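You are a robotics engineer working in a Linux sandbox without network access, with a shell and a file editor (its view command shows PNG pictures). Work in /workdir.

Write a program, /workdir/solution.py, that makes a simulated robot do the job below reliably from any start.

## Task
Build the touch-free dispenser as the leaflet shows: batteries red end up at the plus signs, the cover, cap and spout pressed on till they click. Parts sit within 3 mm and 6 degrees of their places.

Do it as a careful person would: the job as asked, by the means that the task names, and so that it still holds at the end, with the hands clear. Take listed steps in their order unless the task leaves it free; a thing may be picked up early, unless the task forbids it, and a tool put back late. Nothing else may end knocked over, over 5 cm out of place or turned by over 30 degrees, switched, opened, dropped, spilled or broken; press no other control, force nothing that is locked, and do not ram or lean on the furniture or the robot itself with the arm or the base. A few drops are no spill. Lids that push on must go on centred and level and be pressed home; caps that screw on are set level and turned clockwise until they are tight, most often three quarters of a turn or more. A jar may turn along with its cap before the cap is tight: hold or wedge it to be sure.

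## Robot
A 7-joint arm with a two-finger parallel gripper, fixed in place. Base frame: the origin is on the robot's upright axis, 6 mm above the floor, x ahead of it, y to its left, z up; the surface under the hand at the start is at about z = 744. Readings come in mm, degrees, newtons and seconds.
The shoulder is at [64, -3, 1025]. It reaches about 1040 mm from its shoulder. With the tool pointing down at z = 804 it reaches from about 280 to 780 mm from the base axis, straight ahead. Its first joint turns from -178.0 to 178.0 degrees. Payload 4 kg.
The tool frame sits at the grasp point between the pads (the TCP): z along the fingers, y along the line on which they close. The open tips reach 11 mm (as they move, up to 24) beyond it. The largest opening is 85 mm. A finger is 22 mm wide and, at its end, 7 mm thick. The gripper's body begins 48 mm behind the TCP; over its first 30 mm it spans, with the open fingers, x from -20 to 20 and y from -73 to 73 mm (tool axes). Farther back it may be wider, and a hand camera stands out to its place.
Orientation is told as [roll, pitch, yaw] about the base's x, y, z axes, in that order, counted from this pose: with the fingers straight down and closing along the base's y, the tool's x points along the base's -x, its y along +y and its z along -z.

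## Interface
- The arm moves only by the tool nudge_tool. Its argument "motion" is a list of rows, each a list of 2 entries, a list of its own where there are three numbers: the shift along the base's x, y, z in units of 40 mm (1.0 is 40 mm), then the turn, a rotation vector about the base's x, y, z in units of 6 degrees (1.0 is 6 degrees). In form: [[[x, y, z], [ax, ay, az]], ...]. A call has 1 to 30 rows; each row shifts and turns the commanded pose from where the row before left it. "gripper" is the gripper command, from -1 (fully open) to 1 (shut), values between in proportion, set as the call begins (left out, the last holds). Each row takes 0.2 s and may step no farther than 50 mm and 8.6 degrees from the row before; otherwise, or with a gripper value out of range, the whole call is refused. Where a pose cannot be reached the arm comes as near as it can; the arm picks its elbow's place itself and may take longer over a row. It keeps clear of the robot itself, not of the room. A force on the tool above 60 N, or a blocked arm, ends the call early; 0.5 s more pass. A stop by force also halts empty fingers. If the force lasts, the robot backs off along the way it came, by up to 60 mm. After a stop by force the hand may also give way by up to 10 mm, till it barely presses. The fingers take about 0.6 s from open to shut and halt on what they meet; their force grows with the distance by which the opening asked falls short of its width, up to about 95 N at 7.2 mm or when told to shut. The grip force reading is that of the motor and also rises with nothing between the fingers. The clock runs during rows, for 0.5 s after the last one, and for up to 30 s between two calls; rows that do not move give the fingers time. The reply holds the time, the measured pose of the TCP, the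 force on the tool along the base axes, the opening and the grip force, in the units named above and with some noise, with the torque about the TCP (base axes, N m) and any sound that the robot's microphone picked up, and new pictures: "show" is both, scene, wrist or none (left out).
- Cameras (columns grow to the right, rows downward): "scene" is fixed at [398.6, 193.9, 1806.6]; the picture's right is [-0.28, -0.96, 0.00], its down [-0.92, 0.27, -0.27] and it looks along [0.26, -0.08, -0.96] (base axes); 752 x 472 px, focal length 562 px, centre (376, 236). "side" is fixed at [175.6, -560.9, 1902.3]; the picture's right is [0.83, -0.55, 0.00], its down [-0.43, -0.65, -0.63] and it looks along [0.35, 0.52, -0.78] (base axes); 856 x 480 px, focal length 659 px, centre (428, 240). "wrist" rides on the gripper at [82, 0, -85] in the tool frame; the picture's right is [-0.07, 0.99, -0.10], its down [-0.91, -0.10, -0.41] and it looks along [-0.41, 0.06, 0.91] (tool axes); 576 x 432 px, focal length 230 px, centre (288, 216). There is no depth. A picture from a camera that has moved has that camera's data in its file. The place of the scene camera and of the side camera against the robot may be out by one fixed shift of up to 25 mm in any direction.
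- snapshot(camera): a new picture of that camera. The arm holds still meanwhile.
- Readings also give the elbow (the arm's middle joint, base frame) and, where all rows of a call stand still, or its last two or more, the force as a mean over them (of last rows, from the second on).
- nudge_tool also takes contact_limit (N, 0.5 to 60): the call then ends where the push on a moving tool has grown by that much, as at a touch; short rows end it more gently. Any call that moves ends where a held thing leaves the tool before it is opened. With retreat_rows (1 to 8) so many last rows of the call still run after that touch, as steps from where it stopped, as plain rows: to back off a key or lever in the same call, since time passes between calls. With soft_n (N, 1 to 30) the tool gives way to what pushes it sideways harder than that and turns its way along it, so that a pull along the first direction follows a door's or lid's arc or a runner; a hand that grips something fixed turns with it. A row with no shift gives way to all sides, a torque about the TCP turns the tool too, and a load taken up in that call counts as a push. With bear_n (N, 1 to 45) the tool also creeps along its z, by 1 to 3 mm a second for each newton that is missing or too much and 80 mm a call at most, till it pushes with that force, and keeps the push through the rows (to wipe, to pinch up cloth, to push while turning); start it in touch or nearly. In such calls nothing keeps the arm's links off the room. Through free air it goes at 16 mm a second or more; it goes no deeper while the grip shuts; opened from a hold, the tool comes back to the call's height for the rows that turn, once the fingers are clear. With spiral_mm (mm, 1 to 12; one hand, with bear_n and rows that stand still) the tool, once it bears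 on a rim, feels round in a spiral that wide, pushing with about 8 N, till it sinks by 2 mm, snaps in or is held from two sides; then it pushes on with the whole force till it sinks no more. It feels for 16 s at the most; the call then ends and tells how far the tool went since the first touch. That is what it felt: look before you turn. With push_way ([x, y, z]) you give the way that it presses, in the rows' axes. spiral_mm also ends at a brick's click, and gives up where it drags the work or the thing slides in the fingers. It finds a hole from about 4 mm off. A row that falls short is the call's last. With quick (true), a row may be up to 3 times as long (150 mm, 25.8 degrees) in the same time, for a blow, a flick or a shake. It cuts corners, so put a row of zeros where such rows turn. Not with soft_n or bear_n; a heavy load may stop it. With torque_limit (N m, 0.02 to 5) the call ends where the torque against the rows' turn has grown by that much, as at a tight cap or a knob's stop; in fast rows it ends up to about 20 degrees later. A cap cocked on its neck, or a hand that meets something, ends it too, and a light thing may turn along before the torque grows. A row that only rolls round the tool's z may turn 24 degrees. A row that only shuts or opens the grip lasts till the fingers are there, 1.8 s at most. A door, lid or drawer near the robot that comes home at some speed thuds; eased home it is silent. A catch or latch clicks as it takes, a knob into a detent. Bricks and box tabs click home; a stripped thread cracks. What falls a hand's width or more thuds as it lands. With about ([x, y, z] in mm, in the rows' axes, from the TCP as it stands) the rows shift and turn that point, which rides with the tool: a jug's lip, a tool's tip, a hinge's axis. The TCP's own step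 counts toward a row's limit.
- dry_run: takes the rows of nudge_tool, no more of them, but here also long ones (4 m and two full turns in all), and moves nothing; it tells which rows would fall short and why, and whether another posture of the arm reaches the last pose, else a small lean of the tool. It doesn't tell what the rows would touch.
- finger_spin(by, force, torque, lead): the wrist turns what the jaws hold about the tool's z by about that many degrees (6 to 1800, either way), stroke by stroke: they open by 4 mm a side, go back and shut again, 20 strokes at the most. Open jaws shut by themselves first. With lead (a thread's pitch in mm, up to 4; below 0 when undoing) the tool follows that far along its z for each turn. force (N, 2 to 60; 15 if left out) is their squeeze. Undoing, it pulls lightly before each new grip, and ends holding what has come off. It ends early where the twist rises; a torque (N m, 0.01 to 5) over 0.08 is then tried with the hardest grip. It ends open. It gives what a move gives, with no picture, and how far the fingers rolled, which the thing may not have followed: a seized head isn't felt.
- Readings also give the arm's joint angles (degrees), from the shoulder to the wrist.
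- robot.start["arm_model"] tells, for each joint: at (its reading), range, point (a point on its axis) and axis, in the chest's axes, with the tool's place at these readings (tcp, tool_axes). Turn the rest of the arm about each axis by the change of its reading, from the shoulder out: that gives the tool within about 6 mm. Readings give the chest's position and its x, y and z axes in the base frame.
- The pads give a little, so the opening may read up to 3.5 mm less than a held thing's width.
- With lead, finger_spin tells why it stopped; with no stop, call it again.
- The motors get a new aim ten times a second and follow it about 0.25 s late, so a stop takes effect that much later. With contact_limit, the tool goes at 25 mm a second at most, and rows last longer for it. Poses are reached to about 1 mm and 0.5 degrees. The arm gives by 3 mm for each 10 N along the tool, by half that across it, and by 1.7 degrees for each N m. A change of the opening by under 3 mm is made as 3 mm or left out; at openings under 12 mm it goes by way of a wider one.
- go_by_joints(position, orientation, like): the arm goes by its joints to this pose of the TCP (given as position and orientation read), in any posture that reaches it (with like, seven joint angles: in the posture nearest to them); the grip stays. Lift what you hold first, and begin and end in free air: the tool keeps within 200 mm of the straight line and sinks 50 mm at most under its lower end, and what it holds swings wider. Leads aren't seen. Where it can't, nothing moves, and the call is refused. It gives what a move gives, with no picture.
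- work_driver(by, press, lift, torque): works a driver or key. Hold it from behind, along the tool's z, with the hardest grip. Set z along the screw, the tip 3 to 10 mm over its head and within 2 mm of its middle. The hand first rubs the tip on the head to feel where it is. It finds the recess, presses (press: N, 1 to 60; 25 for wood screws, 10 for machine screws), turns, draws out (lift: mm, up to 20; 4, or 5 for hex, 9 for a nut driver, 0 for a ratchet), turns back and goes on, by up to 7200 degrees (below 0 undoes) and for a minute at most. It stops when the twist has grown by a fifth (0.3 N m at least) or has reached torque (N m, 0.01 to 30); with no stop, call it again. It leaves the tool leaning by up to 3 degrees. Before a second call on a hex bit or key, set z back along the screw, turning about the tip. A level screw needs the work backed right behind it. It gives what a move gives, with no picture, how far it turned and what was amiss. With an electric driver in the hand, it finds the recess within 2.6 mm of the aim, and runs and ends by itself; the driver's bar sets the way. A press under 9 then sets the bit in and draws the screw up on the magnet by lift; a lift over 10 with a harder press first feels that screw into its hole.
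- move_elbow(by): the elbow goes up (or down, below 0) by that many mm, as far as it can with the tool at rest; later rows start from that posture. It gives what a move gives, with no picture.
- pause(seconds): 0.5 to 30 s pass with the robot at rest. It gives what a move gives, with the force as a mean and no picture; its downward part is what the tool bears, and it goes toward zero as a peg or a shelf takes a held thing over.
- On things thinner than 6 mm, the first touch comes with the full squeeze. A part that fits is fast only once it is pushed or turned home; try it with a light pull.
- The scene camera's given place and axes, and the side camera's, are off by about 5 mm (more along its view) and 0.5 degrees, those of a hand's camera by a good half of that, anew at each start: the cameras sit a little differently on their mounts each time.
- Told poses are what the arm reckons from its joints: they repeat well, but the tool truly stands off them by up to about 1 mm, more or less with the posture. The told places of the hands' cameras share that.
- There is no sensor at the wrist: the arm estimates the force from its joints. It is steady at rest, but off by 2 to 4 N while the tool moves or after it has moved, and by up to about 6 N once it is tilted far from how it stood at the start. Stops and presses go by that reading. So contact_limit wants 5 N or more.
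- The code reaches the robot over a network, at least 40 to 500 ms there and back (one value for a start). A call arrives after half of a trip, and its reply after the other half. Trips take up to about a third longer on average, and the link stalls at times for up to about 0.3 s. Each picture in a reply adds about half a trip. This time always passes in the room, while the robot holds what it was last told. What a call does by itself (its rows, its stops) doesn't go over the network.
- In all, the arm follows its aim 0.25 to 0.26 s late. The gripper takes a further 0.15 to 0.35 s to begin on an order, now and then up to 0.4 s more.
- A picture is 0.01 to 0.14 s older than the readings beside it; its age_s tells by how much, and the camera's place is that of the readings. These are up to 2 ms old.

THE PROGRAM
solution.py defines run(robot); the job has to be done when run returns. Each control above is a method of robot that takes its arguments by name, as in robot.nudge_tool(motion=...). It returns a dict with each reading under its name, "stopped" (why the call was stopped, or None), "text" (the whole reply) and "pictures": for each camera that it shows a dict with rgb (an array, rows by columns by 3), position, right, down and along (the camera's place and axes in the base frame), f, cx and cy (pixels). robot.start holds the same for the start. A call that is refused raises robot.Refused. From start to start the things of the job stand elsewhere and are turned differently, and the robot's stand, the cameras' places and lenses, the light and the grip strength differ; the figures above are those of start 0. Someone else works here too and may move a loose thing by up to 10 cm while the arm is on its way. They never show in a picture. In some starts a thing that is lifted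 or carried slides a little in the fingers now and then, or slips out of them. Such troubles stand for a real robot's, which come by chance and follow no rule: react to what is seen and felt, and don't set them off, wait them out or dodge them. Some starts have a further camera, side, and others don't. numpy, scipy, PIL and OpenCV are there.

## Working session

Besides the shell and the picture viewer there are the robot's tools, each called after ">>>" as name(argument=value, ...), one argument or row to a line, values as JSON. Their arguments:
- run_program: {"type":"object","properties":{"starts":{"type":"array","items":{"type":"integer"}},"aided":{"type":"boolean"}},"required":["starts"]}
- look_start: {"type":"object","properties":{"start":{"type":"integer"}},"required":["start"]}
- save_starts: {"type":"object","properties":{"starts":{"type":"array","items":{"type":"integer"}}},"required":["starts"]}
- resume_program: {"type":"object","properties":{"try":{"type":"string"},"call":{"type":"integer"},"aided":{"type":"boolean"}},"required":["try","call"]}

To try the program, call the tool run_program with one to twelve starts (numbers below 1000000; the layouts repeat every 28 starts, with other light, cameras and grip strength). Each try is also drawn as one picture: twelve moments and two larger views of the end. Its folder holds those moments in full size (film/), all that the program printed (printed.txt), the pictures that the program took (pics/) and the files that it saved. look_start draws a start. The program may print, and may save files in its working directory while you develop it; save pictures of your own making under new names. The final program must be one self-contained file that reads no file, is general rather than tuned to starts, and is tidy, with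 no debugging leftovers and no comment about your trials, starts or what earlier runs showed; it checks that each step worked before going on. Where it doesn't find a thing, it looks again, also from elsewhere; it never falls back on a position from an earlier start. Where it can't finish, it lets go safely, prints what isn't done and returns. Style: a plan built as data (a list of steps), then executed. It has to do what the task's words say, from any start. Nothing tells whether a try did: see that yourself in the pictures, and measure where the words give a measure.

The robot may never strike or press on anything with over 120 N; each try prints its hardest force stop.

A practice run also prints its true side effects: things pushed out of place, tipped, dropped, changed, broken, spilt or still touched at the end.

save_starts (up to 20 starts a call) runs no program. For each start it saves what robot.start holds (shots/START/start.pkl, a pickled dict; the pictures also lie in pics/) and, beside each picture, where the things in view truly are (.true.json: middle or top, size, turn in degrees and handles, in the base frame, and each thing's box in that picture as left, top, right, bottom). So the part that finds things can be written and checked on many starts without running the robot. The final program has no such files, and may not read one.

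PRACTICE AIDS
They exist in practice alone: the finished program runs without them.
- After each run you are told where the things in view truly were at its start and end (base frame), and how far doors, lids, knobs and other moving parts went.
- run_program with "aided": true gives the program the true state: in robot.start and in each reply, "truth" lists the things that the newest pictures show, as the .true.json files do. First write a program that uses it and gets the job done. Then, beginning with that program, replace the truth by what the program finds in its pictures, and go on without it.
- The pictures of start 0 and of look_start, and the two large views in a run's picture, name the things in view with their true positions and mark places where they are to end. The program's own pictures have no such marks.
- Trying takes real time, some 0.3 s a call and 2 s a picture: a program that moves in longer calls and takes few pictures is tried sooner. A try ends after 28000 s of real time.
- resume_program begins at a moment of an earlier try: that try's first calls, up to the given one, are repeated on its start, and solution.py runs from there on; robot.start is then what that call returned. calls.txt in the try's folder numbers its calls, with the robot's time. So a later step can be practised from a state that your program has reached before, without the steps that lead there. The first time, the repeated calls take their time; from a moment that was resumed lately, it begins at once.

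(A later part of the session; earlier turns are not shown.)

```bash
cd /workdir && cat src/60_build.py
```

```text
# ------------------------------------------------------------------ building

Move = namedtuple("Move", "cost grip width pick target")


def cheapest(grips):
    """The best of the grips, as a move from its first stop to its last."""
    if not len(grips.costs):
        return Move(np.inf, None, None, None, None)
    grip, width, cost, stops = (field[grips.costs.argmin()] for field in grips)
    return Move(cost, grip, width, stops[0], stops[-1] @ inverse(grip))


def backed_off(tool, body, width, distance):
    """A hand drawn back along its fingers till their tips are so far short of a body."""
    return tool @ shift(z=moved(inverse(tool), corners_of(body))[:, 2].min() - tip_reach(width) - distance)


class Builder:
    """Carries out the steps."""

    FIRM, HARDEST = 30.0, 52.0

    def __init__(self, bench):
        self.arm, self.bench = bench.arm, bench

    def fitting(self, part, grips, body, lift=LIFT, play=PICK_PLAY, slants=(0,), without=()):
        room = Room(body, self.bench.floor, self.bench.bodies(part, *without))
        return fitting(self.arm, grips, part.kind.turns, slants, body, room, lift, play)

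    def grips_now(self, part, without=()):
        """The grips that the hand can take on a part as it is, or the one that it has."""
        bench = self.bench
        if bench.held:
            return Grips(*(np.array([field]) for field in (bench.grip, bench.width, 0.0, [self.arm.pose])))
        slants = (0, -4, 4, -8, 8, -12, 12) if part.kind.turns == 2 else (0,)
        return self.fitting(part, grips_of(part.kind, bench.scale), part.body, slants=slants, without=without)

    def stages(self, part, attitude):
        """A part put down on a free spot, or an upright spout on its peg, turned every way."""
        bench, yaws = self.bench, range(0, max(part.kind.sweep(attitude), 1), 30)
        if part.kind.shape is SPOUT and attitude[2, 2] > 0.9 and bench.peg is not None:
            return [Body(SPOUT, upright(*moved(bench.tray.pose, bench.peg), yaw), bench.scale) for yaw in yaws]
        spot = bench.free_spot()
        return [resting(part.kind.shape, bench.scale, spot, turn(z=yaw) @ attitude) for yaw in yaws]

    def next_move(self, part, step):
        """Which part to move next and how, and whether that takes it home.

        If no good grip serves both where a part is and at its seat, it is put down to be gripped anew.
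        If it is hemmed in, a neighbour is put aside first.
        """
        seat, lift = self.bench.seat(step), step.stroke + HOVER
        first = self.grips_now(part)
        direct = cheapest(self.fitting(part, first, seat, lift, RELEASE_PLAY))
        last = self.fitting(part, grips_of(part.kind, self.bench.scale), seat, lift, RELEASE_PLAY)
        if direct.cost < cheapest(last).cost + 5:
            return part, direct, True
        options = [(direct.cost, part, direct)]
        for stage in self.stages(part, seat.pose) if len(first.costs) else []:
            move = cheapest(self.fitting(part, first, stage))
            options.append((move.cost + cheapest(self.fitting(part, last, stage)).cost, part, move))
        other = self.in_the_way(part) if cheapest(first).cost > 8 else None
        if other:
            move = self.way_aside(other, other.body.pose)
            options.append((move.cost + cheapest(last).cost + 6, other, move))
        cost, mover, move = min(options, key=lambda option: option[0])
        if not np.isfinite(cost):
            raise Trouble(f"the {part.kind.name} cannot be gripped")
        return mover, move, move is direct

    def in_the_way(self, part):
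        """The loose neighbour that hinders gripping a part most and can itself be gripped, if any."""
        neighbours = {other for other in self.bench.loose() if other is not part and other.kind.shape is not SPOUT
                      and norm(middle_of(other.body) - middle_of(part.body)) < 160}
        alone, worst, most = cheapest(self.grips_now(part, without=neighbours)).cost, None, 0.5
        for other in neighbours if np.isfinite(alone) else ():
            hindrance = cheapest(self.grips_now(part, without=neighbours - {other})).cost - alone
            hindrance = min(hindrance, 20) - cheapest(self.grips_now(other)).cost / 10
            if hindrance > most:
                worst, most = other, hindrance
        return worst

    def way_aside(self, part, attitude):
        stages = self.stages(part, attitude)
        grips = self.grips_now(part)
        return min((cheapest(self.fitting(part, grips, stage)) for stage in stages), key=lambda move: move.cost)

    def approach(self, part, move, wary):
        """Comes down to a part in two stages, looking each time; gives the pose for gripping it."""
        arm, bench = self.arm, self.bench
        grip = inverse(part.body.pose) @ move.pick
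        near = backed_off(move.pick, part.body, move.width, 18)
        arm.set_gap(FULLY_OPEN)
        bench.go(arm.within_reach(shift(z=max(bench.ceiling() + 22 - near[2, 3], 0)) @ near, spare=5))
        view = bench.look()
        if not bench.sight_loose(part, view) or wary and bench.check([view]):
            raise Trouble("something is not where it was")
        arm.set_gap(move.width + PICK_PLAY)
        arm.line(arm.within_reach(backed_off(part.body.pose @ grip, part.body, move.width, 18), spare=5), pace=15)
        if not bench.sight_loose(part, bench.look()):
            raise Trouble(f"the {part.kind.name} is not where it was")
        return part.body.pose @ grip

    def pick(self, part, move, wary):
        """Grips a part, a thin-walled one more gently, and lifts it."""
        arm, bench = self.arm, self.bench
        tool = self.approach(part, move, wary)
        arm.line(tool, pace=5, contact_limit=arm.TOUCH)
        note(' down', (arm.pose - tool)[:3, 3], bool(arm.reply['stopped']))  #dev
        if arm.pose[2, 3] - tool[2, 3] > 2:
            part.lost = True
            raise Trouble(f"the fingers met something beside the {part.kind.name}")
        miss = (inverse(tool) @ arm.pose)[:3, 3] * (1, 0, 1)
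        arm.set_gap(move.width - 4.5)
        note(' grip', arm.gap - move.width, arm.reply['gripper_force'], arm.force)  #dev
        if arm.reply["gripper_force"] < (28 if part.kind.mouth else 42):
            arm.set_gap(move.width - 7.7)
            note(' grip', arm.gap - move.width, arm.reply['gripper_force'], arm.force)  #dev
        bench.held, bench.grip, bench.width = part, move.grip @ shift(*miss), move.width
        bench.feel_held()
        arm.line(shift(z=LIFT) @ arm.aim, pace=6)
        note(' lift', arm.force)  #dev
        bench.feel_held()

    def carry(self, pose):
        """Carries the held part over everything to a pose, and takes a picture there."""
        bench, grip = self.bench, self.bench.grip
        bench.go(pose @ grip)
        view = bench.look()
        if norm(rotation_between(grip, bench.grip)) > 4:
            raise Trouble(f"the {bench.held.kind.name} has swung in the fingers")
        return view

    def release(self):
        arm, bench, part = self.arm, self.bench, self.bench.held
        part.body, bench.held = bench.carried(), None
        arm.set_gap(bench.width + RELEASE_PLAY)
        arm.line(arm.within_reach(backed_off(arm.aim, part.body, bench.width, 20), spare=4))

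    def put_down(self, target):
        arm, bench = self.arm, self.bench
        self.carry(shift(z=25) @ target)
        if bench.held.kind.shape is SPOUT and target[2, 2] > 0.9 and bench.peg is not None:
            self.enter(placed(target, moved(bench.tray.pose, bench.peg)), PEG, 0)
        else:
            arm.line(shift(z=12) @ target @ bench.grip)
            self.lower(target)
        self.release()

    def proud(self, home):
        """How far the held part is above a pose."""
        return (self.arm.pose - home @ self.bench.grip)[2, 3]

    def lower(self, home):
        """Lowers the held part till it rests on something, at a pose or before."""
        arm = self.arm
        for depth in (3.5, 9):
            if depth < 5 or self.proud(home) < -2:
                arm.sink(arm.pose[2, 3] - self.proud(home) - depth)
        self.bench.feel_held()

    def line_up(self, home, stroke):
        """Brings the held part's foot just over the mouth of its seat."""
        arm, bench = self.arm, self.bench
        corners = corners_of(bench.held.body._replace(pose=home))
        foot = moved(inverse(home), np.r_[home[:2, 3], corners[:, 2].min()])
        arm.line(shift(z=stroke + 3) @ home @ bench.grip, pace=5, still=1, contact_limit=arm.TOUCH)
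        for _ in range(4):
            point = moved(bench.carried().pose, foot)
            error = (moved(home, foot) - point) * (1, 1, 0)
            note(' align', error[:2], rotation_between(bench.carried().pose, home))  #dev
            if norm(error) < 0.3:
                break
            arm.trim(point, 0.8 * error)

    def enter(self, home, stroke, tight):
        """Lowers the held part gently as far as it should go freely, feeling round for the way if it catches."""
        arm, bench = self.arm, self.bench
        stroke, free = stroke * bench.scale, tight * bench.scale + 3
        self.line_up(home, stroke)
        self.lower(home)
        note(' in', self.proud(home), 'of', stroke, bool(arm.reply['stopped']), arm.force, arm.clicks)  #dev
        before = np.inf
        while free < self.proud(home) < before - 2:
            before = self.proud(home)
            arm.follow([], still=2, bear_n=10, spiral_mm=3, push_way=[0, 0, -1])
            note(' SPIRAL', self.proud(home), arm.reply['stopped'], arm.force, (arm.pose - home @ self.bench.grip)[:2, 3])  #dev
            bench.feel_held()
        if self.proud(home) > max(free, stroke / 2):
            arm.line(shift(z=stroke + 8 - min(self.proud(home), stroke)) @ arm.aim, pace=5)
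            raise Trouble(f"the {bench.held.kind.name} does not go in")

    def insert(self, step, target):
        """Takes the held part into its seat and lets go of it; tells whether it was felt or heard to go home."""
        arm, bench = self.arm, self.bench
        seat, clicks = inverse(bench.base.pose) @ target, arm.clicks
        view = self.carry(shift(z=step.stroke + HOVER) @ target)
        base = bench.sight_base(view)
        if base is None:
            bench.find_base()
            raise Trouble("the base is not where it was")
        aside = bench.sight_host(step, view)
        home = base.pose @ seat if aside is None else shift(*aside) @ bench.base.pose @ seat
        self.enter(home, step.stroke, step.tight)
        felt = abs(self.proud(home)) < 3
        if step.tight:
            force, goal = min(0.7 * arm.reply["gripper_force"], self.HARDEST), -4 if step.clicks else 0.5
            arm.bear_down(force, lambda: arm.clicks > clicks or self.proud(home) < goal, home @ bench.grip)
            bench.feel_held()
        self.release()
        return arm.clicks > clicks if step.clicks else felt

    def press(self, part, step, body):
        """Presses a part, seen as this body, into its seat with the fingertips."""
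        arm, bench, seat = self.arm, self.bench, self.bench.seat(step)
        gap, clicks = part.kind.mouth * bench.scale, arm.clicks
        crown = (0, 0, seat.shape.height * seat.scale if seat.pose[2, 2] > 0 else 0)
        top, goal = moved(body.pose, crown), moved(seat.pose, crown)
        above = top + (0, 0, 20)
        tools = shift(*goal - above) @ np.array(
            [arm.within_reach(hand_pose(above + (0, 0, tip_reach(gap)), yaw), above) for yaw in range(0, 360, 15)])
        room = Room(seat, bench.floor, bench.bodies(part))
        tool = tools[(arm.strain(tools) + room.crowding(tools, gap + 3, 0)).argmin()]
        arm.set_gap(gap)
        bench.go(shift(*above - goal) @ tool)
        arm.sink(tool[2, 3] - 4)
        note(' PRESS', arm.pose[2, 3] - tool[2, 3], top - goal)  #dev
        arm.bear_down(self.HARDEST if step.tight else self.FIRM,
                      lambda: arm.clicks > clicks or arm.pose[2, 3] < tool[2, 3] - 5, tool)
        arm.line(shift(z=20) @ arm.aim)

    def confirm(self, part, step, felt):
        """Makes sure that a part is home, pressing on it if need be."""
        bench, seat = self.bench, self.bench.seat(step)
        top = np.r_[seat.pose[:2, 3], corners_of(seat)[:, 2].max()]
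        for presses in range(3):
            body = bench.sight_seated(part, step, [bench.look()], felt)
            if not bench.is_home(body, step):
                views = [bench.look_at(top, 190, twist, slant=25) for twist in (-80, 0, 80)]
                body = bench.sight_seated(part, step, views, felt)
            if bench.is_home(body, step) and (felt or presses or not step.clicks):
                part.step = step
                return
            if body is None:
                break
            part.body = body
            if presses < 2:
                self.press(part, step, body)
        part.lost = body is None
        raise Trouble(f"the {part.kind.name} is not in its place")

    def choose(self, step):
        """The loose part that suits a step best."""
        seat = self.bench.seat(step)
        loose = [part for part in self.bench.loose() if part.kind is step.kind]
        if not loose:
            raise Trouble(f"no {step.kind.name} is to be found")
        return max(loose, key=lambda part: part.body.pose[:3, 2] @ seat.pose[:3, 2])

    def attempt(self, step):
        """Moves one part once; tells whether the step is done."""
        arm, bench = self.arm, self.bench
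        astray = any(part.lost for part in bench.parts) and not bench.held
        if astray:
            arm.travel(arm.within_reach(placed(arm.aim, np.r_[arm.aim[:2, 3], bench.ceiling() + 30])), 0)
            arm.set_gap(FULLY_OPEN)
            bench.search([step.kind])
        part, move, home = self.next_move(bench.held or self.choose(step), step)
        note('==', step.name, part.kind.name, move.cost, home, 'lean', angle_between(move.pick[:3, 2], (0, 0, -1)), 'w', move.width, 't', self.arm.reply['t'])  #dev
        if not bench.held:
            self.pick(part, move, wary=not astray)
        if not home:
            self.put_down(move.target)
            return False
        clicks = arm.clicks
        self.insert(step, move.target)
        self.confirm(part, step, arm.clicks > clicks)
        return True

    def let_go(self):
        """Puts down whatever is held, as it hangs."""
        bench = self.bench
        if bench.held:
            move = self.way_aside(bench.held, bench.carried().pose)
            self.put_down(move.target)
        return True

    def withdraw(self):
        """Takes the hand up and back, clear of everything."""
        arm, bench = self.arm, self.bench
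        point = np.r_[(arm.shoulder + 400 * arm.facing)[:2], bench.floor + 340]
        return arm.travel(hand_pose(point, arm.easy_yaw(point)), bench.floor + 260)


def persist(robot, name, action, tries):
    """Repeats an action till it gives a result; None if it never does."""
    for _ in range(tries):
        try:
            result = action()
        except (Trouble, robot.Refused) as trouble:
            print(f"{name}: {trouble}")
            note('TROUBLE', trouble)  #dev
            continue
        if result:
            return result
    return None


def run(robot):
    bench = Bench(Arm(robot))
    builder = Builder(bench)
    plus_signs = persist(robot, "survey", bench.survey, 3)
    plan = plan_for(plus_signs or [True] * len(WELLS))
    while plus_signs and plan and persist(robot, plan[0].name, lambda: builder.attempt(plan[0]), 9):
        plan.pop(0)
    persist(robot, "letting go", builder.let_go, 3)
    persist(robot, "withdrawing", builder.withdraw, 2)
    print("Not done: " + ", ".join(step.name for step in plan) if plan else "The dispenser is built.")
```

```bash
cd /workdir && cat src/50_bench.py
```

```text
# ------------------------------------------------ what is known of the bench

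class Trouble(Exception):
    """Something did not go as it should."""


class Part:
    """A part with its last seen body and, once it is fitted, its step."""

    def __init__(self, kind, body):
        self.kind, self.body, self.lost, self.step = kind, body, True, None


def overlaps(body, others):
    return any(other.shape.distance(moved(inverse(other.pose), middle_of(body)) / other.scale) < 3 for other in others)


class Bench:
    """Finds the base, the tray and the parts, and keeps track of them, in the hand too."""

    SURE, DOUBTFUL, FAINT = 0.66, 0.5, 0.33

    def __init__(self, arm):
        self.arm, self.floor, self.parts = arm, ROUGH_FLOOR, []
        self.base = self.tray = self.peg = self.held = self.grip = self.width = None

    @property
    def scale(self):
        return self.base.scale

    def seat(self, step):
        """The body of a step's part when it is home."""
        return Body(step.kind.shape, self.base.pose @ placed(step.seat, step.seat[:3, 3] * self.scale), self.scale)

    def carried(self):
        return self.held.body._replace(pose=self.arm.pose @ inverse(self.grip))

    def loose(self):
        return [part for part in self.parts if not (part.step or part.lost or part is self.held)]

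    def bodies(self, *but):
        """The base, the tray, its rim, and the parts that rest in known places."""
        return ([self.base, self.tray, self.tray._replace(shape=TRAY_RIM)]
                + [self.seat(part.step) for part in self.parts if part.step and part not in but]
                + [part.body for part in self.loose() if part not in but])

    def ceiling(self):
        """A height that is clear of everything."""
        return max(self.floor + 105, *(corners_of(body)[:, 2].max() for body in self.bodies())) + 20

    def hang(self, tool):
        """How far below the TCP the fingers and what they hold reach."""
        if not self.held:
            return 30.0
        return max(30.0, tool[2, 3] - corners_of(self.held.body._replace(pose=tool @ inverse(self.grip)))[:, 2].min())

    def feel_held(self):
        """Makes sure that the held part, if any, still keeps the fingers apart."""
        part = self.held
        if part:
            part.body = self.carried()
            if self.arm.gap < self.width - 3.3:
                part.lost, self.held = True, None
                raise Trouble(f"the {part.kind.name} is not in the fingers")

    def go(self, tool):
        """Takes the hand, and what it holds, over everything to a pose."""
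        arrived = self.arm.travel(tool, self.ceiling() + max(self.hang(tool), self.hang(self.arm.pose)))
        self.feel_held()
        if not arrived:
            raise Trouble("the arm was stopped on its way")

    def look(self):
        """A wrist picture; it also tells how the held part, if any, sits in the fingers."""
        view = self.arm.look()
        self.feel_held()
        if self.held:
            found, body = find_held(self.carried(), self.arm.pose, self.arm.gap, [view])
            old = self.carried(); ch = (body.pose - old.pose)[:3, 3]; note(' held' if norm(ch) < 1.5 else ' SLID', found, ch, rotation_between(old.pose, body.pose), truth_error(self.held.kind, body), self.arm.gap); keep(view, body)  #dev
            if found > self.FAINT:
                self.grip = inverse(body.pose) @ self.arm.pose
            view.riders.append(self.carried())
        return view

    def look_at(self, point, distance, twist=0.0, tilt=0.0, slant=12.0):
        """Takes a picture of a point, seen at a slant to the fingers, which stay clear of everything."""
        arm = self.arm
        tool = hand_pose(point, arm.easy_yaw(point) + twist)
        tool = about(point, turn(*np.cross(arm.outward(point), (0, 0, tilt)))) @ tool
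        for further in range(0, 200, 10):
            pose = arm.within_reach(tool @ shift(*-arm.camera - (distance + further) * turn(y=-slant)[:3, 2]), point)
            if pose[2, 3] > self.ceiling() + self.hang(pose) - 10:
                break
        self.go(pose)
        return self.look()

    def look_round(self, point):
        """Pictures of a place on the bench from three sides."""
        point = np.r_[point[:2], self.floor + 30]
        return [self.look_at(point, distance, twist) for distance, twist in ((250, -70), (310, 0), (250, 70))]

    def wide_views(self):
        """Pictures of the whole bench: those at hand first, then new ones from other places."""
        arm = self.arm
        yield from arm.fixed_views()
        for bearing in (0, 35, -35):
            point = arm.shoulder + moved(turn(z=bearing), arm.facing) * 480
            arm.travel(hand_pose(np.r_[point[:2], self.floor + 380], arm.easy_yaw(point)), self.floor + 300)
            yield arm.look()
            yield from arm.fixed_views()

    def rough_place(self, shape, scales):
        """A large thing's rough place, from the fixed cameras or else from the hand's."""
        for view in self.wide_views():
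            middle = view.on_level(view.centre, self.floor)
            best = find([Body(shape, upright(*middle), scale) for scale in scales], [view], 480, 360,
                        (10, 10, 0.1, 0.1, 0.1, 5, 0.03), cell=3.0, number=3)[0]
            if best.merit > self.SURE:
                return best.body
        raise Trouble("the base or the tray is nowhere to be seen")

    def survey(self):
        """Finds everything, and tells which battery wells bear a plus sign."""
        self.base = self.rough_place(BASE, (0.95, 1.0, 1.05))
        self.tray = self.rough_place(TRAY, (self.scale,))
        self.parts = [Part(kind, self.tray) for kind in KINDS.values()
                      for _ in range(len(WELLS) if kind.shape is BATTERY else 1)]
        self.arm.unwind(self.floor + 340)
        views = self.measure_base()
        patch = np.array(list(itertools.product(range(-5, 6), range(-3, 4), [0])))
        signs = [moved(self.base.pose, (patch + (x, SIGN_Y, DECK)) * self.scale) for x in WELLS]
        reds = [np.median([likeness(view.colours(view.pixels(sign)), "red").mean() for view in views]) for sign in signs]
        note('signs', reds)  #dev
        self.search(KINDS.values())
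        return [red > 0.14 for red in reds]

    def measure_base(self):
        """Measures the base, the kit's size, the bench's height and the camera's seat; gives the pictures."""
        views = [self.look_at(middle_of(self.base), 310)]
        self.base = find([self.base._replace(scale=self.scale * factor) for factor in (0.96, 1, 1.04)], views, 150, 90,
                         (10, 10, 0.1, 0.1, 0.1, 5, 0.04), cell=1.5, number=2)[0].body
        deck = moved(self.base.pose, (0, -10, DECK))
        views += [self.look_at(deck, 200, twist, tilt) for twist, tilt in ((-90, 0), (0, 32), (90, 0), (0, -10))]
        base, mount = fit_mount([find([self.base], [view], 30, 4, (6, 6, 10, 0.1, 0.1, 2), number=2)[0].body
                                 for view in views], views)
        for view in views:
            view.mount = mount
        note('calib', mount[:3, 3], base.pose[:3, 3], base.scale, [support(base, [view]) for view in views], true_floor())  #dev
        if min(support(base, [view]) for view in views) < self.SURE:
            raise Trouble("the base could not be measured")
        self.arm.mount, self.floor = mount, base.pose[2, 3]
        self.base = self.levelled(base)
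        return views

    def levelled(self, body):
        return body._replace(pose=upright(*body.pose[:2, 3], self.floor, heading(body.pose[:, 0])))

    def sight_base(self, view):
        """The base as one close picture shows it, or None if it is not where it was."""
        base = fit_pose(self.base, [view], (2, 2, 0.7, 0.15, 0.15, 1), self.bodies()[1:])
        if support(base, [view], self.bodies()[1:]) < 0.7: note('LOW base', support(base, [view], self.bodies()[1:]))  #dev
        if support(base, [view], self.bodies()[1:]) < 0.58:
            return None
        self.base = self.levelled(base)
        return base

    def sight_host(self, step, view):
        """How far the fitted part that a step's part goes onto stands aside in the play of its own seat."""
        for part in self.parts:
            if part.kind.shape is step.host:
                seat, others = self.seat(part.step), self.bodies(part)
                body = fit_pose(seat, [view], (0.7, 0.7, 0.3, 0.2, 0.2, 1), others, (3, 2, 1.5))
                top = (0, 0, seat.shape.height)
                note(' host', support(body, [view], others), moved(body.pose, top) - moved(seat.pose, top))  #dev
                if support(body, [view], others) > self.DOUBTFUL:
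                    return (moved(body.pose, top) - moved(seat.pose, top))[:2]
        return None

    def find_base(self):
        """Finds the base again, from one side after another."""
        last = self.base
        for distance, twist in ((310, 0), (330, -70), (330, 70), (430, 0)):
            view = self.look_at(middle_of(last), distance, twist)
            for sighting in find([last], [view], 170, 360, (10, 10, 0.1, 0.1, 0.1, 5), cell=2.0, number=3):
                self.base = self.levelled(sighting.body)
                if self.sight_base(view):
                    return
            self.base = last
        raise Trouble("the base is nowhere to be seen")

    def search(self, wanted):
        """Finds the tray again and the lost parts that stand on it; the wanted kinds wherever they have got to."""
        views = self.look_round(middle_of(self.tray))
        guess = self.levelled(self.tray)._replace(scale=self.scale)
        rough = find([guess], views, 130, 360, (10, 10, 0.1, 0.1, 0.1, 5), cell=2.0, number=4)[0].body
        self.tray = max((fit_pose(adjusted(rough, (x, y, 0, 0, 0, yaw)), views, (3, 3, 0.1, 0.1, 0.1, 2))
                         for x, y, yaw in itertools.product((0, -4, 4), (0, -4, 4), (0, 180))),
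                        key=lambda tray: support(tray, views))
        self.check(views)
        for number, part in itertools.product((8, 30), self.parts):
            if part.lost:
                self.seek(part, views, middle_of(self.tray), 170, [TRAY_FLOOR], part.kind.stances, number)
        for part in self.parts:
            for place in (part.body, self.base, self.tray):
                if part.lost and part.kind in wanted:
                    self.seek(part, self.look_round(middle_of(place)), middle_of(place), 230,
                              [0, TRAY_FLOOR, DECK], part.kind.stances + part.kind.falls, 8)

    def seek(self, part, views, point, radius, levels, attitudes, number):
        """Seeks a part round a point, resting on one of the levels in one of the attitudes."""
        others, sightings = self.bodies(part), []
        for level, attitude in itertools.product(levels, attitudes):
            sweep = part.kind.sweep(attitude)
            guess = resting(part.kind.shape, self.scale, np.r_[point[:2], self.floor + level * self.scale], attitude)
            sightings += find([guess], views, radius, sweep, (4, 4, 1, 2, 2, 8 if sweep else 0.01), others, number=number)
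        sightings = [sighting for sighting in sightings if not overlaps(sighting.body, others[:1] + others[3:])]
        best = max(sightings, key=lambda sighting: sighting.merit, default=Sighting(0, None))
        note('seek', part.kind.name, best.merit, truth_error(part.kind, best.body))  #dev
        if best.merit > self.SURE:
            self.record(part, best.body)

    def record(self, part, body):
        """Notes where a part rests. An upright spout also tells where on the tray its peg is."""
        part.body, part.lost = body, False
        if body.shape is SPOUT and body.pose[2, 2] > 0.98 and body.pose[2, 3] < self.floor + 10:
            self.peg = moved(inverse(self.tray.pose), moved(body.pose, (0, 0, PEG / 2)) - (0, 0, PEG / 2))

    def check(self, views):
        """Marks as lost each loose part that should show well in the pictures but does not; tells if any."""
        loose = self.loose()
        for part in loose:
            others, corners = self.bodies(part), corners_of(part.body)
            good = [view for view in views
                    if view.shows(corners, others).mean() > 0.7 and norm(corners - view.eye).min() > 110]
            if good:
                body = fit_pose(part.body, good, (1, 1, 0.5, 0.5, 0.5, 1), others, (2.5, 1.5))
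                part.lost = merit(body, good, others) < self.FAINT
                if merit(body, good, others) < 0.45: note('LOW', part.kind.name, merit(body, good, others), truth_error(part.kind, part.body)); keep(good[-1], body)  #dev
        return any(part.lost for part in loose)

    def sight_loose(self, part, view):
        """Measures a loose part anew; tells whether it is still there."""
        others = self.bodies(part)
        body = fit_pose(part.body, [view], (2, 2, 0.2, 0.3, 0.3, 3 if part.kind.sweep(part.body.pose) else 0.01), others)
        note(' look', merit(body, [view], others), middle_of(body) - middle_of(part.body), truth_error(part.kind, body))  #dev
        part.lost = merit(body, [view], others) < self.DOUBTFUL
        if not part.lost:
            self.record(part, body)
        return not part.lost

    def sight_seated(self, part, step, views, felt):
        """A part as the pictures show it in its seat, where it may stand proud and askew; None if they do not.

        Less evidence will do for its being home if it was felt to go home.
        """
        seat, others = self.seat(step), self.bodies(part)
        mouth = shift(*seat.pose[:2, 3], corners_of(seat)[:, 2].min() + step.stroke)
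        best = Sighting(0, None)
        for lean, proud in itertools.product(itertools.product((0, -5, 5), repeat=2), np.arange(0, step.stroke, 4)):
            slack = min(30 / (step.stroke - proud), 3)
            if best.merit < 0.75 and (slack > 2 or not any(lean)):
                body = fit_pose(adjusted(seat, (0, 0, proud, *lean, 0), mouth), views,
                                (0.5, 0.5, 2 if proud else 0.7, slack, slack, 1), others, (3, 2, 1.5), mouth)
                rise = (middle_of(body) - middle_of(seat))[2]
                credit = 0.2 * felt if rise < 2 else -0.08 - 0.05 * any(lean)
                sighting = Sighting(merit(body, views, others) + credit, body)
                if rise > -2.5 and sighting.merit > best.merit:
                    best = sighting
        if best.body: keep(views[-1], best.body); note(' seated', best.merit, middle_of(best.body) - middle_of(seat), rotation_between(seat.pose, best.body.pose), truth_error(part.kind, seat))  #dev
        return best.body if best.merit > self.SURE - 0.1 * (len(views) > 1) else None

    def is_home(self, body, step):
        seat = self.seat(step)
        return (body is not None and norm(middle_of(body) - middle_of(seat)) < 2
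                and angle_between(body.pose[:3, 2], seat.pose[:3, 2]) < 4)

    def free_spot(self):
        """The roomiest place on the bare bench near the tray and in easy reach."""
        arm, cell, count = self.arm, 2.0, 301
        between = (middle_of(self.base) + middle_of(self.tray)) / 2
        centre = np.r_[(between - 120 * arm.outward(between))[:2], self.floor]
        points = level_grid(centre, cell, count)
        apart = np.min([body.shape.distance(moved(inverse(body.pose), points) / body.scale)
                        for body in self.bodies()], 0)
        bare = np.zeros((count, count), bool)
        for twist in (-50, 50):
            bare |= bare_surface(self.look_at(centre, 340, twist), points, (apart > 20) & (apart < 70))
        room = cv2.distanceTransform(np.pad(bare & (apart > 0), 1).astype(np.uint8), cv2.DIST_L2, 3)[1:-1, 1:-1] * cell
        ease = np.minimum(room, 100) - apart / 10 - np.abs(norm((points - arm.shoulder)[..., :2]) - 480) / 10
        best = np.unravel_index(ease.argmax(), ease.shape)
        note('spot', points[best], room[best], apart[best])  #dev
        if room[best] < 55:
            raise Trouble("there is no room to put anything down")
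        return points[best]
```

```bash
cd /workdir && cat src/10_geometry.py src/20_shapes.py src/25_things.py
```

```text
"""Builds the touch-free dispenser in the order of its leaflet.

The parts are found by fitting their known shapes to the edges in the wrist
camera's pictures. Lengths are in mm, angles in degrees, forces in N; a pose is
a 4 x 4 matrix in the robot's base frame unless its name says otherwise.
"""
import functools
import itertools
from collections import namedtuple
from dataclasses import dataclass

import cv2
import numpy as np
from scipy.spatial.transform import Rotation


# ------------------------------------------------------------------ geometry

def shift(x=0.0, y=0.0, z=0.0):
    pose = np.eye(4)
    pose[:3, 3] = x, y, z
    return pose


def turn(x=0.0, y=0.0, z=0.0):
    """The pose of a rotation vector."""
    pose = np.eye(4)
    pose[:3, :3] = cv2.Rodrigues(np.radians([float(x), float(y), float(z)]))[0]
    return pose


def upright(x, y, z, yaw=0.0):
    return shift(x, y, z) @ turn(z=yaw)


def inverse(pose):
    back = np.eye(4)
    back[:3, :3] = pose[:3, :3].T
    back[:3, 3] = -pose[:3, :3].T @ pose[:3, 3]
    return back


def moved(pose, points):
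    return np.asarray(points, float) @ pose[:3, :3].T + pose[:3, 3]


def placed(pose, point):
    """The same attitude at another point."""
    return shift(*(np.asarray(point) - pose[:3, 3])) @ pose


def about(point, rotation):
    """A rotation about a point."""
    return shift(*point) @ rotation @ shift(*-np.asarray(point))


def rotation_between(start, end):
    return Rotation.from_matrix(end[:3, :3] @ start[:3, :3].T).as_rotvec(degrees=True)


def norm(vector):
    return np.linalg.norm(vector, axis=-1)


def dot(one, other):
    return (np.asarray(one) * other).sum(-1)


def unit(vector):
    return vector / np.maximum(norm(vector), 1e-9)[..., None]


def ramp(value, low, high):
    return np.clip((value - low) / (high - low), 0, 1)


def wrap(angle, period=360.0):
    return (angle + period / 2) % period - period / 2


def heading(vector):
    return np.degrees(np.arctan2(vector[..., 1], vector[..., 0]))


def angle_between(one, other):
    return np.degrees(np.arccos(np.clip(dot(one, other), -1, 1)))


def outline(width, depth, radius):
    """The corners of a rounded rectangle, counter-clockwise."""
    steps = 8 if min(width, depth) <= 2 * radius + 1e-6 else 4
    corners = []
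    for quarter, signs in enumerate([(1, 1), (-1, 1), (-1, -1), (1, -1)]):
        angles = (quarter + np.linspace(0, 1, steps + 1)) * np.pi / 2
        centre = np.maximum([width / 2 - radius, depth / 2 - radius], 1e-3) * signs
        corners.append(centre + max(radius, 1e-2) * np.c_[np.cos(angles), np.sin(angles)])
    return np.vstack(corners)


def edge_samples(starts, ends, one_face, other_face):
    """Rows of point, direction, the two faces' normals and length along the given edges."""
    lengths = norm(ends - starts)
    counts = np.ceil(lengths / 2.5 - 0.04).astype(int)
    edge = np.repeat(np.arange(len(counts)), counts)
    along = np.concatenate([(np.arange(count) + 0.5) / max(count, 1) for count in counts])
    points = starts[edge] + along[:, None] * (ends - starts)[edge]
    return np.c_[points, unit(ends - starts)[edge], one_face[edge], other_face[edge],
                 lengths[edge] / counts[edge]]


def mark(width, depth, radius, z, x=0.0, y=0.0):
    """The edge samples of an opening or a label in a top face."""
    ring = outline(width, depth, radius) + (x, y)
    ring = np.c_[ring, np.full(len(ring), z)]
    up = np.tile([0.0, 0.0, 1.0], (len(ring), 1))
    return edge_samples(ring, np.roll(ring, -1, 0), up, 0 * up)


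class Solid:
    """A box with rounded corners, or a cylinder, whose two rims may be rounded too."""

    def __init__(self, width, depth, radius, low, high, x=0.0, y=0.0, top=0.0, foot=0.0, paint=None):
        arc = np.radians([0, 30, 60, 90])
        rings = [(foot - foot * np.sin(a), low + foot - foot * np.cos(a)) for a in (arc if foot else [0])]
        rings += [(top - top * np.cos(a), high - top + top * np.sin(a)) for a in (arc if top else [0])]
        here = np.array([np.insert(outline(width - 2 * inset, depth - 2 * inset, radius - inset) + (x, y), 2, z, 1)
                         for inset, z in rings])
        onward = np.roll(here, -1, 1)
        sides = unit(np.cross(unit(onward - here)[1:] + unit(onward - here)[:-1], here[1:] - here[:-1]))
        up = np.tile([0.0, 0.0, 1.0], (1, here.shape[1], 1))
        faces = np.concatenate([-up, sides, up])
        edges = [(here, onward, faces[:-1], faces[1:]), (here[:-1], here[1:], sides, np.roll(sides, 1, 1))]
        if 0 < top < 2.5:
            edges.append((here[-3:-1].mean(0), onward[-3:-1].mean(0), sides[-4], 0 * up))
        self.edges = np.vstack([edge_samples(*(part.reshape(-1, 3) for part in kind)) for kind in edges])
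        self.normals = np.unique(faces.reshape(-1, 3).round(3), axis=0)
        self.offsets = (here.reshape(-1, 3) @ self.normals.T).max(0)
        self.centre = np.array([x, y, (low + high) / 2])
        self.half = np.array([width, depth, high - low]) / 2
        self.radius, self.paint, self.corners = radius, paint, here.reshape(-1, 3)
        rim = mark(width, depth, radius, 0)[::2]
        walls = [rim[:, :3] + self.half * (0, 0, level) for level in np.linspace(-0.8, 0.8, 7)]
        ends = [rim[:, :3] * size + self.half * (0, 0, side) for side in (1, -1) for size in (0.35, 0.7)]
        self.skin = self.centre + np.vstack(walls + ends)
        self.skin_normals = np.vstack([np.cross(rim[:, 3:6], (0, 0, 1))] * len(walls)
                                      + [np.sign(end * (0, 0, 1)) for end in ends])

    def distance(self, points):
        """How far the points lie outside; negative inside."""
        over = np.abs(points - self.centre) - self.half
        flat = over[..., :2] + self.radius
        side = norm(np.maximum(flat, 0)) + np.minimum(flat.max(-1), 0) - self.radius
        both = np.stack([side, over[..., 2]], -1)
        return norm(np.maximum(both, 0)) + np.minimum(both.max(-1), 0)

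    def hides(self, points, eye, margin):
        """Which of the points it hides from the eye, when grown by the margin."""
        rays = eye - points
        near = norm(np.cross(unit(rays), self.centre - eye)) < norm(self.half) + abs(margin)
        room = self.offsets + margin - points[near] @ self.normals.T
        rate = rays[near] @ self.normals.T + 1e-9
        enter = np.where(rate < 0, room / rate, 0).max(1, initial=0)
        leave = np.where(rate > 0, room / rate, 1).min(1, initial=1)
        near[near] = enter < leave
        return near


def rod(diameter, low, high, **more):
    return Solid(diameter, diameter, diameter / 2, low, high, **more)


def ring(diameter, z, x=0.0, y=0.0):
    return mark(diameter, diameter, diameter / 2, z, x, y)


class Shape:
    """A thing made of solids, with marks on their tops."""

    def __init__(self, solids, marks=()):
        self.solids = solids
        features = [solid.edges for solid in solids] + list(marks)
        self.edges = np.vstack([np.insert(edges, 13, number, 1) for number, edges in enumerate(features)])
        self.corners = np.vstack([solid.corners for solid in solids])
        self.middle, self.height = (self.corners.min(0) + self.corners.max(0)) / 2, self.corners[:, 2].max()

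    def distance(self, points):
        return np.min([solid.distance(points) for solid in self.solids], 0)

    def hides(self, points, eye, margin):
        return np.any([solid.hides(points, eye, margin) for solid in self.solids], 0)

    def edges_seen_from(self, eye):
        """The samples of its silhouette, sharp edges and marks that an eye sees."""
        rays = eye - self.edges[:, :3]
        one, other = self.edges[:, 6:9], self.edges[:, 9:12]
        sees_one, sees_other = (rays * one).sum(1) > 0, (rays * other).sum(1) > 0
        sharp = (one * other).sum(1) < 0.5
        edges = self.edges[(sees_one != sees_other) | (sharp & sees_one)]
        return edges[~self.hides(edges[:, :3] + 0.3 * unit(edges[:, 6:9] + edges[:, 9:12]), eye, 0.0)]


# ------------------------------------------------------------------ the hand

FULLY_OPEN = 85.0
DOWN = turn(y=180)


def tip_reach(gap):
    """How far the fingertips stand beyond the TCP; they swing forward as they shut."""
    return np.sqrt(57.5 ** 2 - (gap / 2 - 5.5) ** 2) - 33.1


@functools.cache
def gripper_shape(gap):
    """The gripper in the tool's frame, at a whole number of mm."""
    tip, half = tip_reach(gap), gap / 2
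    swing = turn(x=41.2 - np.degrees(np.arcsin((half - 4.9) / 57.1)))
    outer_link = np.linspace((half + 25.2, tip - 51), moved(swing, (0, 31.5, -4.1))[1:] + (30.6, -83), 5)
    inner_link = np.linspace((half + 7.6, tip - 46), (12.7, -77), 6)
    finger = [(22, half, half + 7, tip - 38, tip), (16, half + 7, half + 13, tip - 44, tip - 10),
              (27, half + 8, half + 28, tip - 58, tip - 44.5)]
    finger += [(27, y - 14, y + 7, z - 8, z + 4) for y, z in outer_link]
    finger += [(37, y - 6.5, y + 6.5, z - 8, z + 6.5) for y, z in inner_link]
    palm = Solid(40, 80, 15, -105, -48, top=14)
    return Shape([Solid(width, outer - inner, 0.5, low, high, y=side * (inner + outer) / 2)
                  for width, inner, outer, low, high in finger for side in (1, -1)] + [palm])


WRIST = Shape([rod(78, -150, -103), rod(92, -300, -150), Solid(36, 32, 2, -122, -90, x=88),
               Solid(28, 32, 2, -126, -86, x=-45), Solid(50, 100, 10, -175, -145, x=55)])


# ---------------------------------------------------------------- the things

# Nominal sizes; the whole kit is larger or smaller by one factor, which is measured.
# The base's y runs from its drip tray to its batteries.
ROUGH_FLOOR = 748.0
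DECK, PLINTH, TRAY_FLOOR, PEG = 58.0, 14.4, 4.0, 13.0
WELLS, WELL_Y, SIGN_Y = (-27.0, -9.0, 9.0, 27.0), 53.1, 39.1
TANK_Y, PUMP_Y, GRILLE_Y = 5.1, -44.9, -103.9

BASE = Shape(
    [Solid(90.3, 140.3, 11, PLINTH, DECK), Solid(91.5, 210.7, 11.6, 0, PLINTH, y=-34.4, paint="dark")],
    [ring(15, DECK, x, WELL_Y) for x in WELLS] + [mark(13.1, 8.9, 0, DECK, x, SIGN_Y) for x in WELLS]
    + [mark(57.2, 51.1, 0, DECK, y=TANK_Y), mark(33.1, 29.1, 0, DECK, y=PUMP_Y),
       mark(57.3, 53.2, 0, PLINTH, y=GRILLE_Y)])
TRAY = Shape([Solid(230, 250, 12, 0, TRAY_FLOOR), Solid(132, 30, 4.5, TRAY_FLOOR, 26, x=-29, y=-85)],
             [mark(230.3, 250.4, 12, 11.5), np.vstack([ring(14.8, 26, x, -85) for x in (-80, -46, -12, 22)])])
TRAY_RIM = Shape([Solid(230, 4, 0, 0, 12, y=y) for y in (-123, 123)]
                 + [Solid(4, 250, 0, 0, 12, x=x) for x in (-113, 113)])
BATTERY = Shape([rod(13.8, 0, 0.2), rod(13.8, 0.2, 37.1, paint="green"), rod(13.8, 37.1, 49.2, paint="red"),
                 rod(5.3, 49.2, 50.7)])
COVER = Shape([Solid(79.8, 22.9, 4.3, 0, 14.4, top=2.4, paint="dark")])
PUMP = Shape([Solid(31.7, 27.8, 2.6, 0, 59.9, top=2.3, foot=2.3, paint="orange"),
              Solid(5.6, 4.6, 0.3, 0, 58.6, y=-15.6), rod(10, 59.9, 73.1, top=0.8)])
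GRILLE = Shape([Solid(56, 52, 4.5, 0, 16.7)], [mark(4.1, 35.8, 0, 16.7, x) for x in (-18, -9, 0, 9, 18)])
TANK = Shape([Solid(56, 50, 7.5, 0, 83), Solid(56, 49.8, 7, 83, 85.5, top=0.8, paint="blue"), rod(36.3, 85.5, 99.1)],
             [ring(30.2, 99.1)])
STRAINER = Shape([rod(28.6, 0, 30, foot=3.5), rod(35.4, 30, 31.5), rod(28.8, 31.5, 39.8, paint="pale")],
                 [ring(23.4, 39.8)])
CAP = Shape([rod(42.3, 0, 27, top=1.0, paint="blue")])
SPOUT = Shape([rod(22, 0, 70, top=1.5), Solid(17.8, 63.8, 3, 57.7, 69.3, y=-35.9, top=3, foot=3)])

# A kind of part looks alike in so many turns about its z. Each of its holds is a solid that the pads
# may squeeze, with the yaw at which they then close along y. Its stances are the attitudes in which
# it stands on the tray, its falls those in which it may lie. Fingertips that press it must span its mouth.
UPRIGHT, UPSIDE_DOWN = np.eye(4), turn(x=180)
ON_BACK, ON_LEFT, ON_RIGHT = turn(x=-90), turn(y=-90), turn(y=90)
ROUND = 24


@dataclass(frozen=True, eq=False)
class Kind:
    name: str
    shape: Shape
    turns: int
    holds: list
    falls: tuple
    stances: tuple = (UPRIGHT,)
    mouth: float = 0.0

    def sweep(self, attitude):
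        """Through how many degrees of yaw it looks different, in an attitude."""
        if abs(attitude[2, 2]) < 0.9:
            return 360
        return 0 if self.turns == ROUND else 360 // self.turns


KINDS = {kind.name: kind for kind in [
    Kind("tank", TANK, 2,
         [(TANK.solids[0], 0), (TANK.solids[0], 90)] + [(TANK.solids[2], yaw) for yaw in range(0, 180, 30)],
         (ON_BACK, ON_LEFT), mouth=28.0),
    Kind("spout", SPOUT, 1, [(SPOUT.solids[0], 90), (SPOUT.solids[0], 0), (SPOUT.solids[1], 90)],
         (ON_LEFT, ON_RIGHT, turn(x=45.5))),
    Kind("pump", PUMP, 1, [(PUMP.solids[0], 90)], (ON_BACK, ON_LEFT, ON_RIGHT)),
    Kind("cap", CAP, ROUND, [(CAP.solids[0], 0)], (ON_BACK,)),
    Kind("strainer", STRAINER, ROUND, [(STRAINER.solids[2], 0), (STRAINER.solids[0], 0)],
         (turn(x=-83), UPSIDE_DOWN), mouth=21.0),
    Kind("grille", GRILLE, 2, [(GRILLE.solids[0], 0), (GRILLE.solids[0], 90)], (ON_BACK, ON_LEFT)),
    Kind("cover", COVER, 2, [(COVER.solids[0], 0), (COVER.solids[0], 90)], (ON_BACK,)),
    Kind("battery", BATTERY, ROUND, [(rod(13.9, 0.5, 49), 0)], (ON_BACK,), (UPRIGHT, UPSIDE_DOWN))]}

# A step takes a part to its seat, a pose in the base's frame. Over the last `stroke` mm the part is
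# guided by its host, the shape that it goes into or onto; the last `tight` mm take a firm push.
Step = namedtuple("Step", "name kind seat host stroke tight clicks", defaults=(0, False))


def plan_for(plus_signs):
    """The leaflet's steps, given which battery wells bear a plus sign."""
    red_down = about(BATTERY.middle, UPSIDE_DOWN)
    return [
        *(Step(f"battery {number}", KINDS["battery"], shift(x, WELL_Y, 18) @ (UPRIGHT if plus else red_down), BASE, 40)
          for number, (x, plus) in enumerate(zip(WELLS, plus_signs), 1)),
        Step("cover", KINDS["cover"], shift(0, WELL_Y, DECK), BASE, 11, tight=2, clicks=True),
        Step("pump", KINDS["pump"], shift(0, PUMP_Y, 22), BASE, 36, tight=29.5),
        Step("grille", KINDS["grille"], shift(0, GRILLE_Y, 7), BASE, 7.5),
        Step("tank", KINDS["tank"], shift(0, TANK_Y, 34), BASE, 24),
        Step("strainer", KINDS["strainer"], shift(0, TANK_Y, 102.8), TANK, 30),
        Step("cap", KINDS["cap"], shift(0, TANK_Y, 119.5), TANK, 16, tight=2, clicks=True),
        Step("spout", KINDS["spout"], shift(0, PUMP_Y, 82), PUMP, 13, tight=2, clicks=True)]
```

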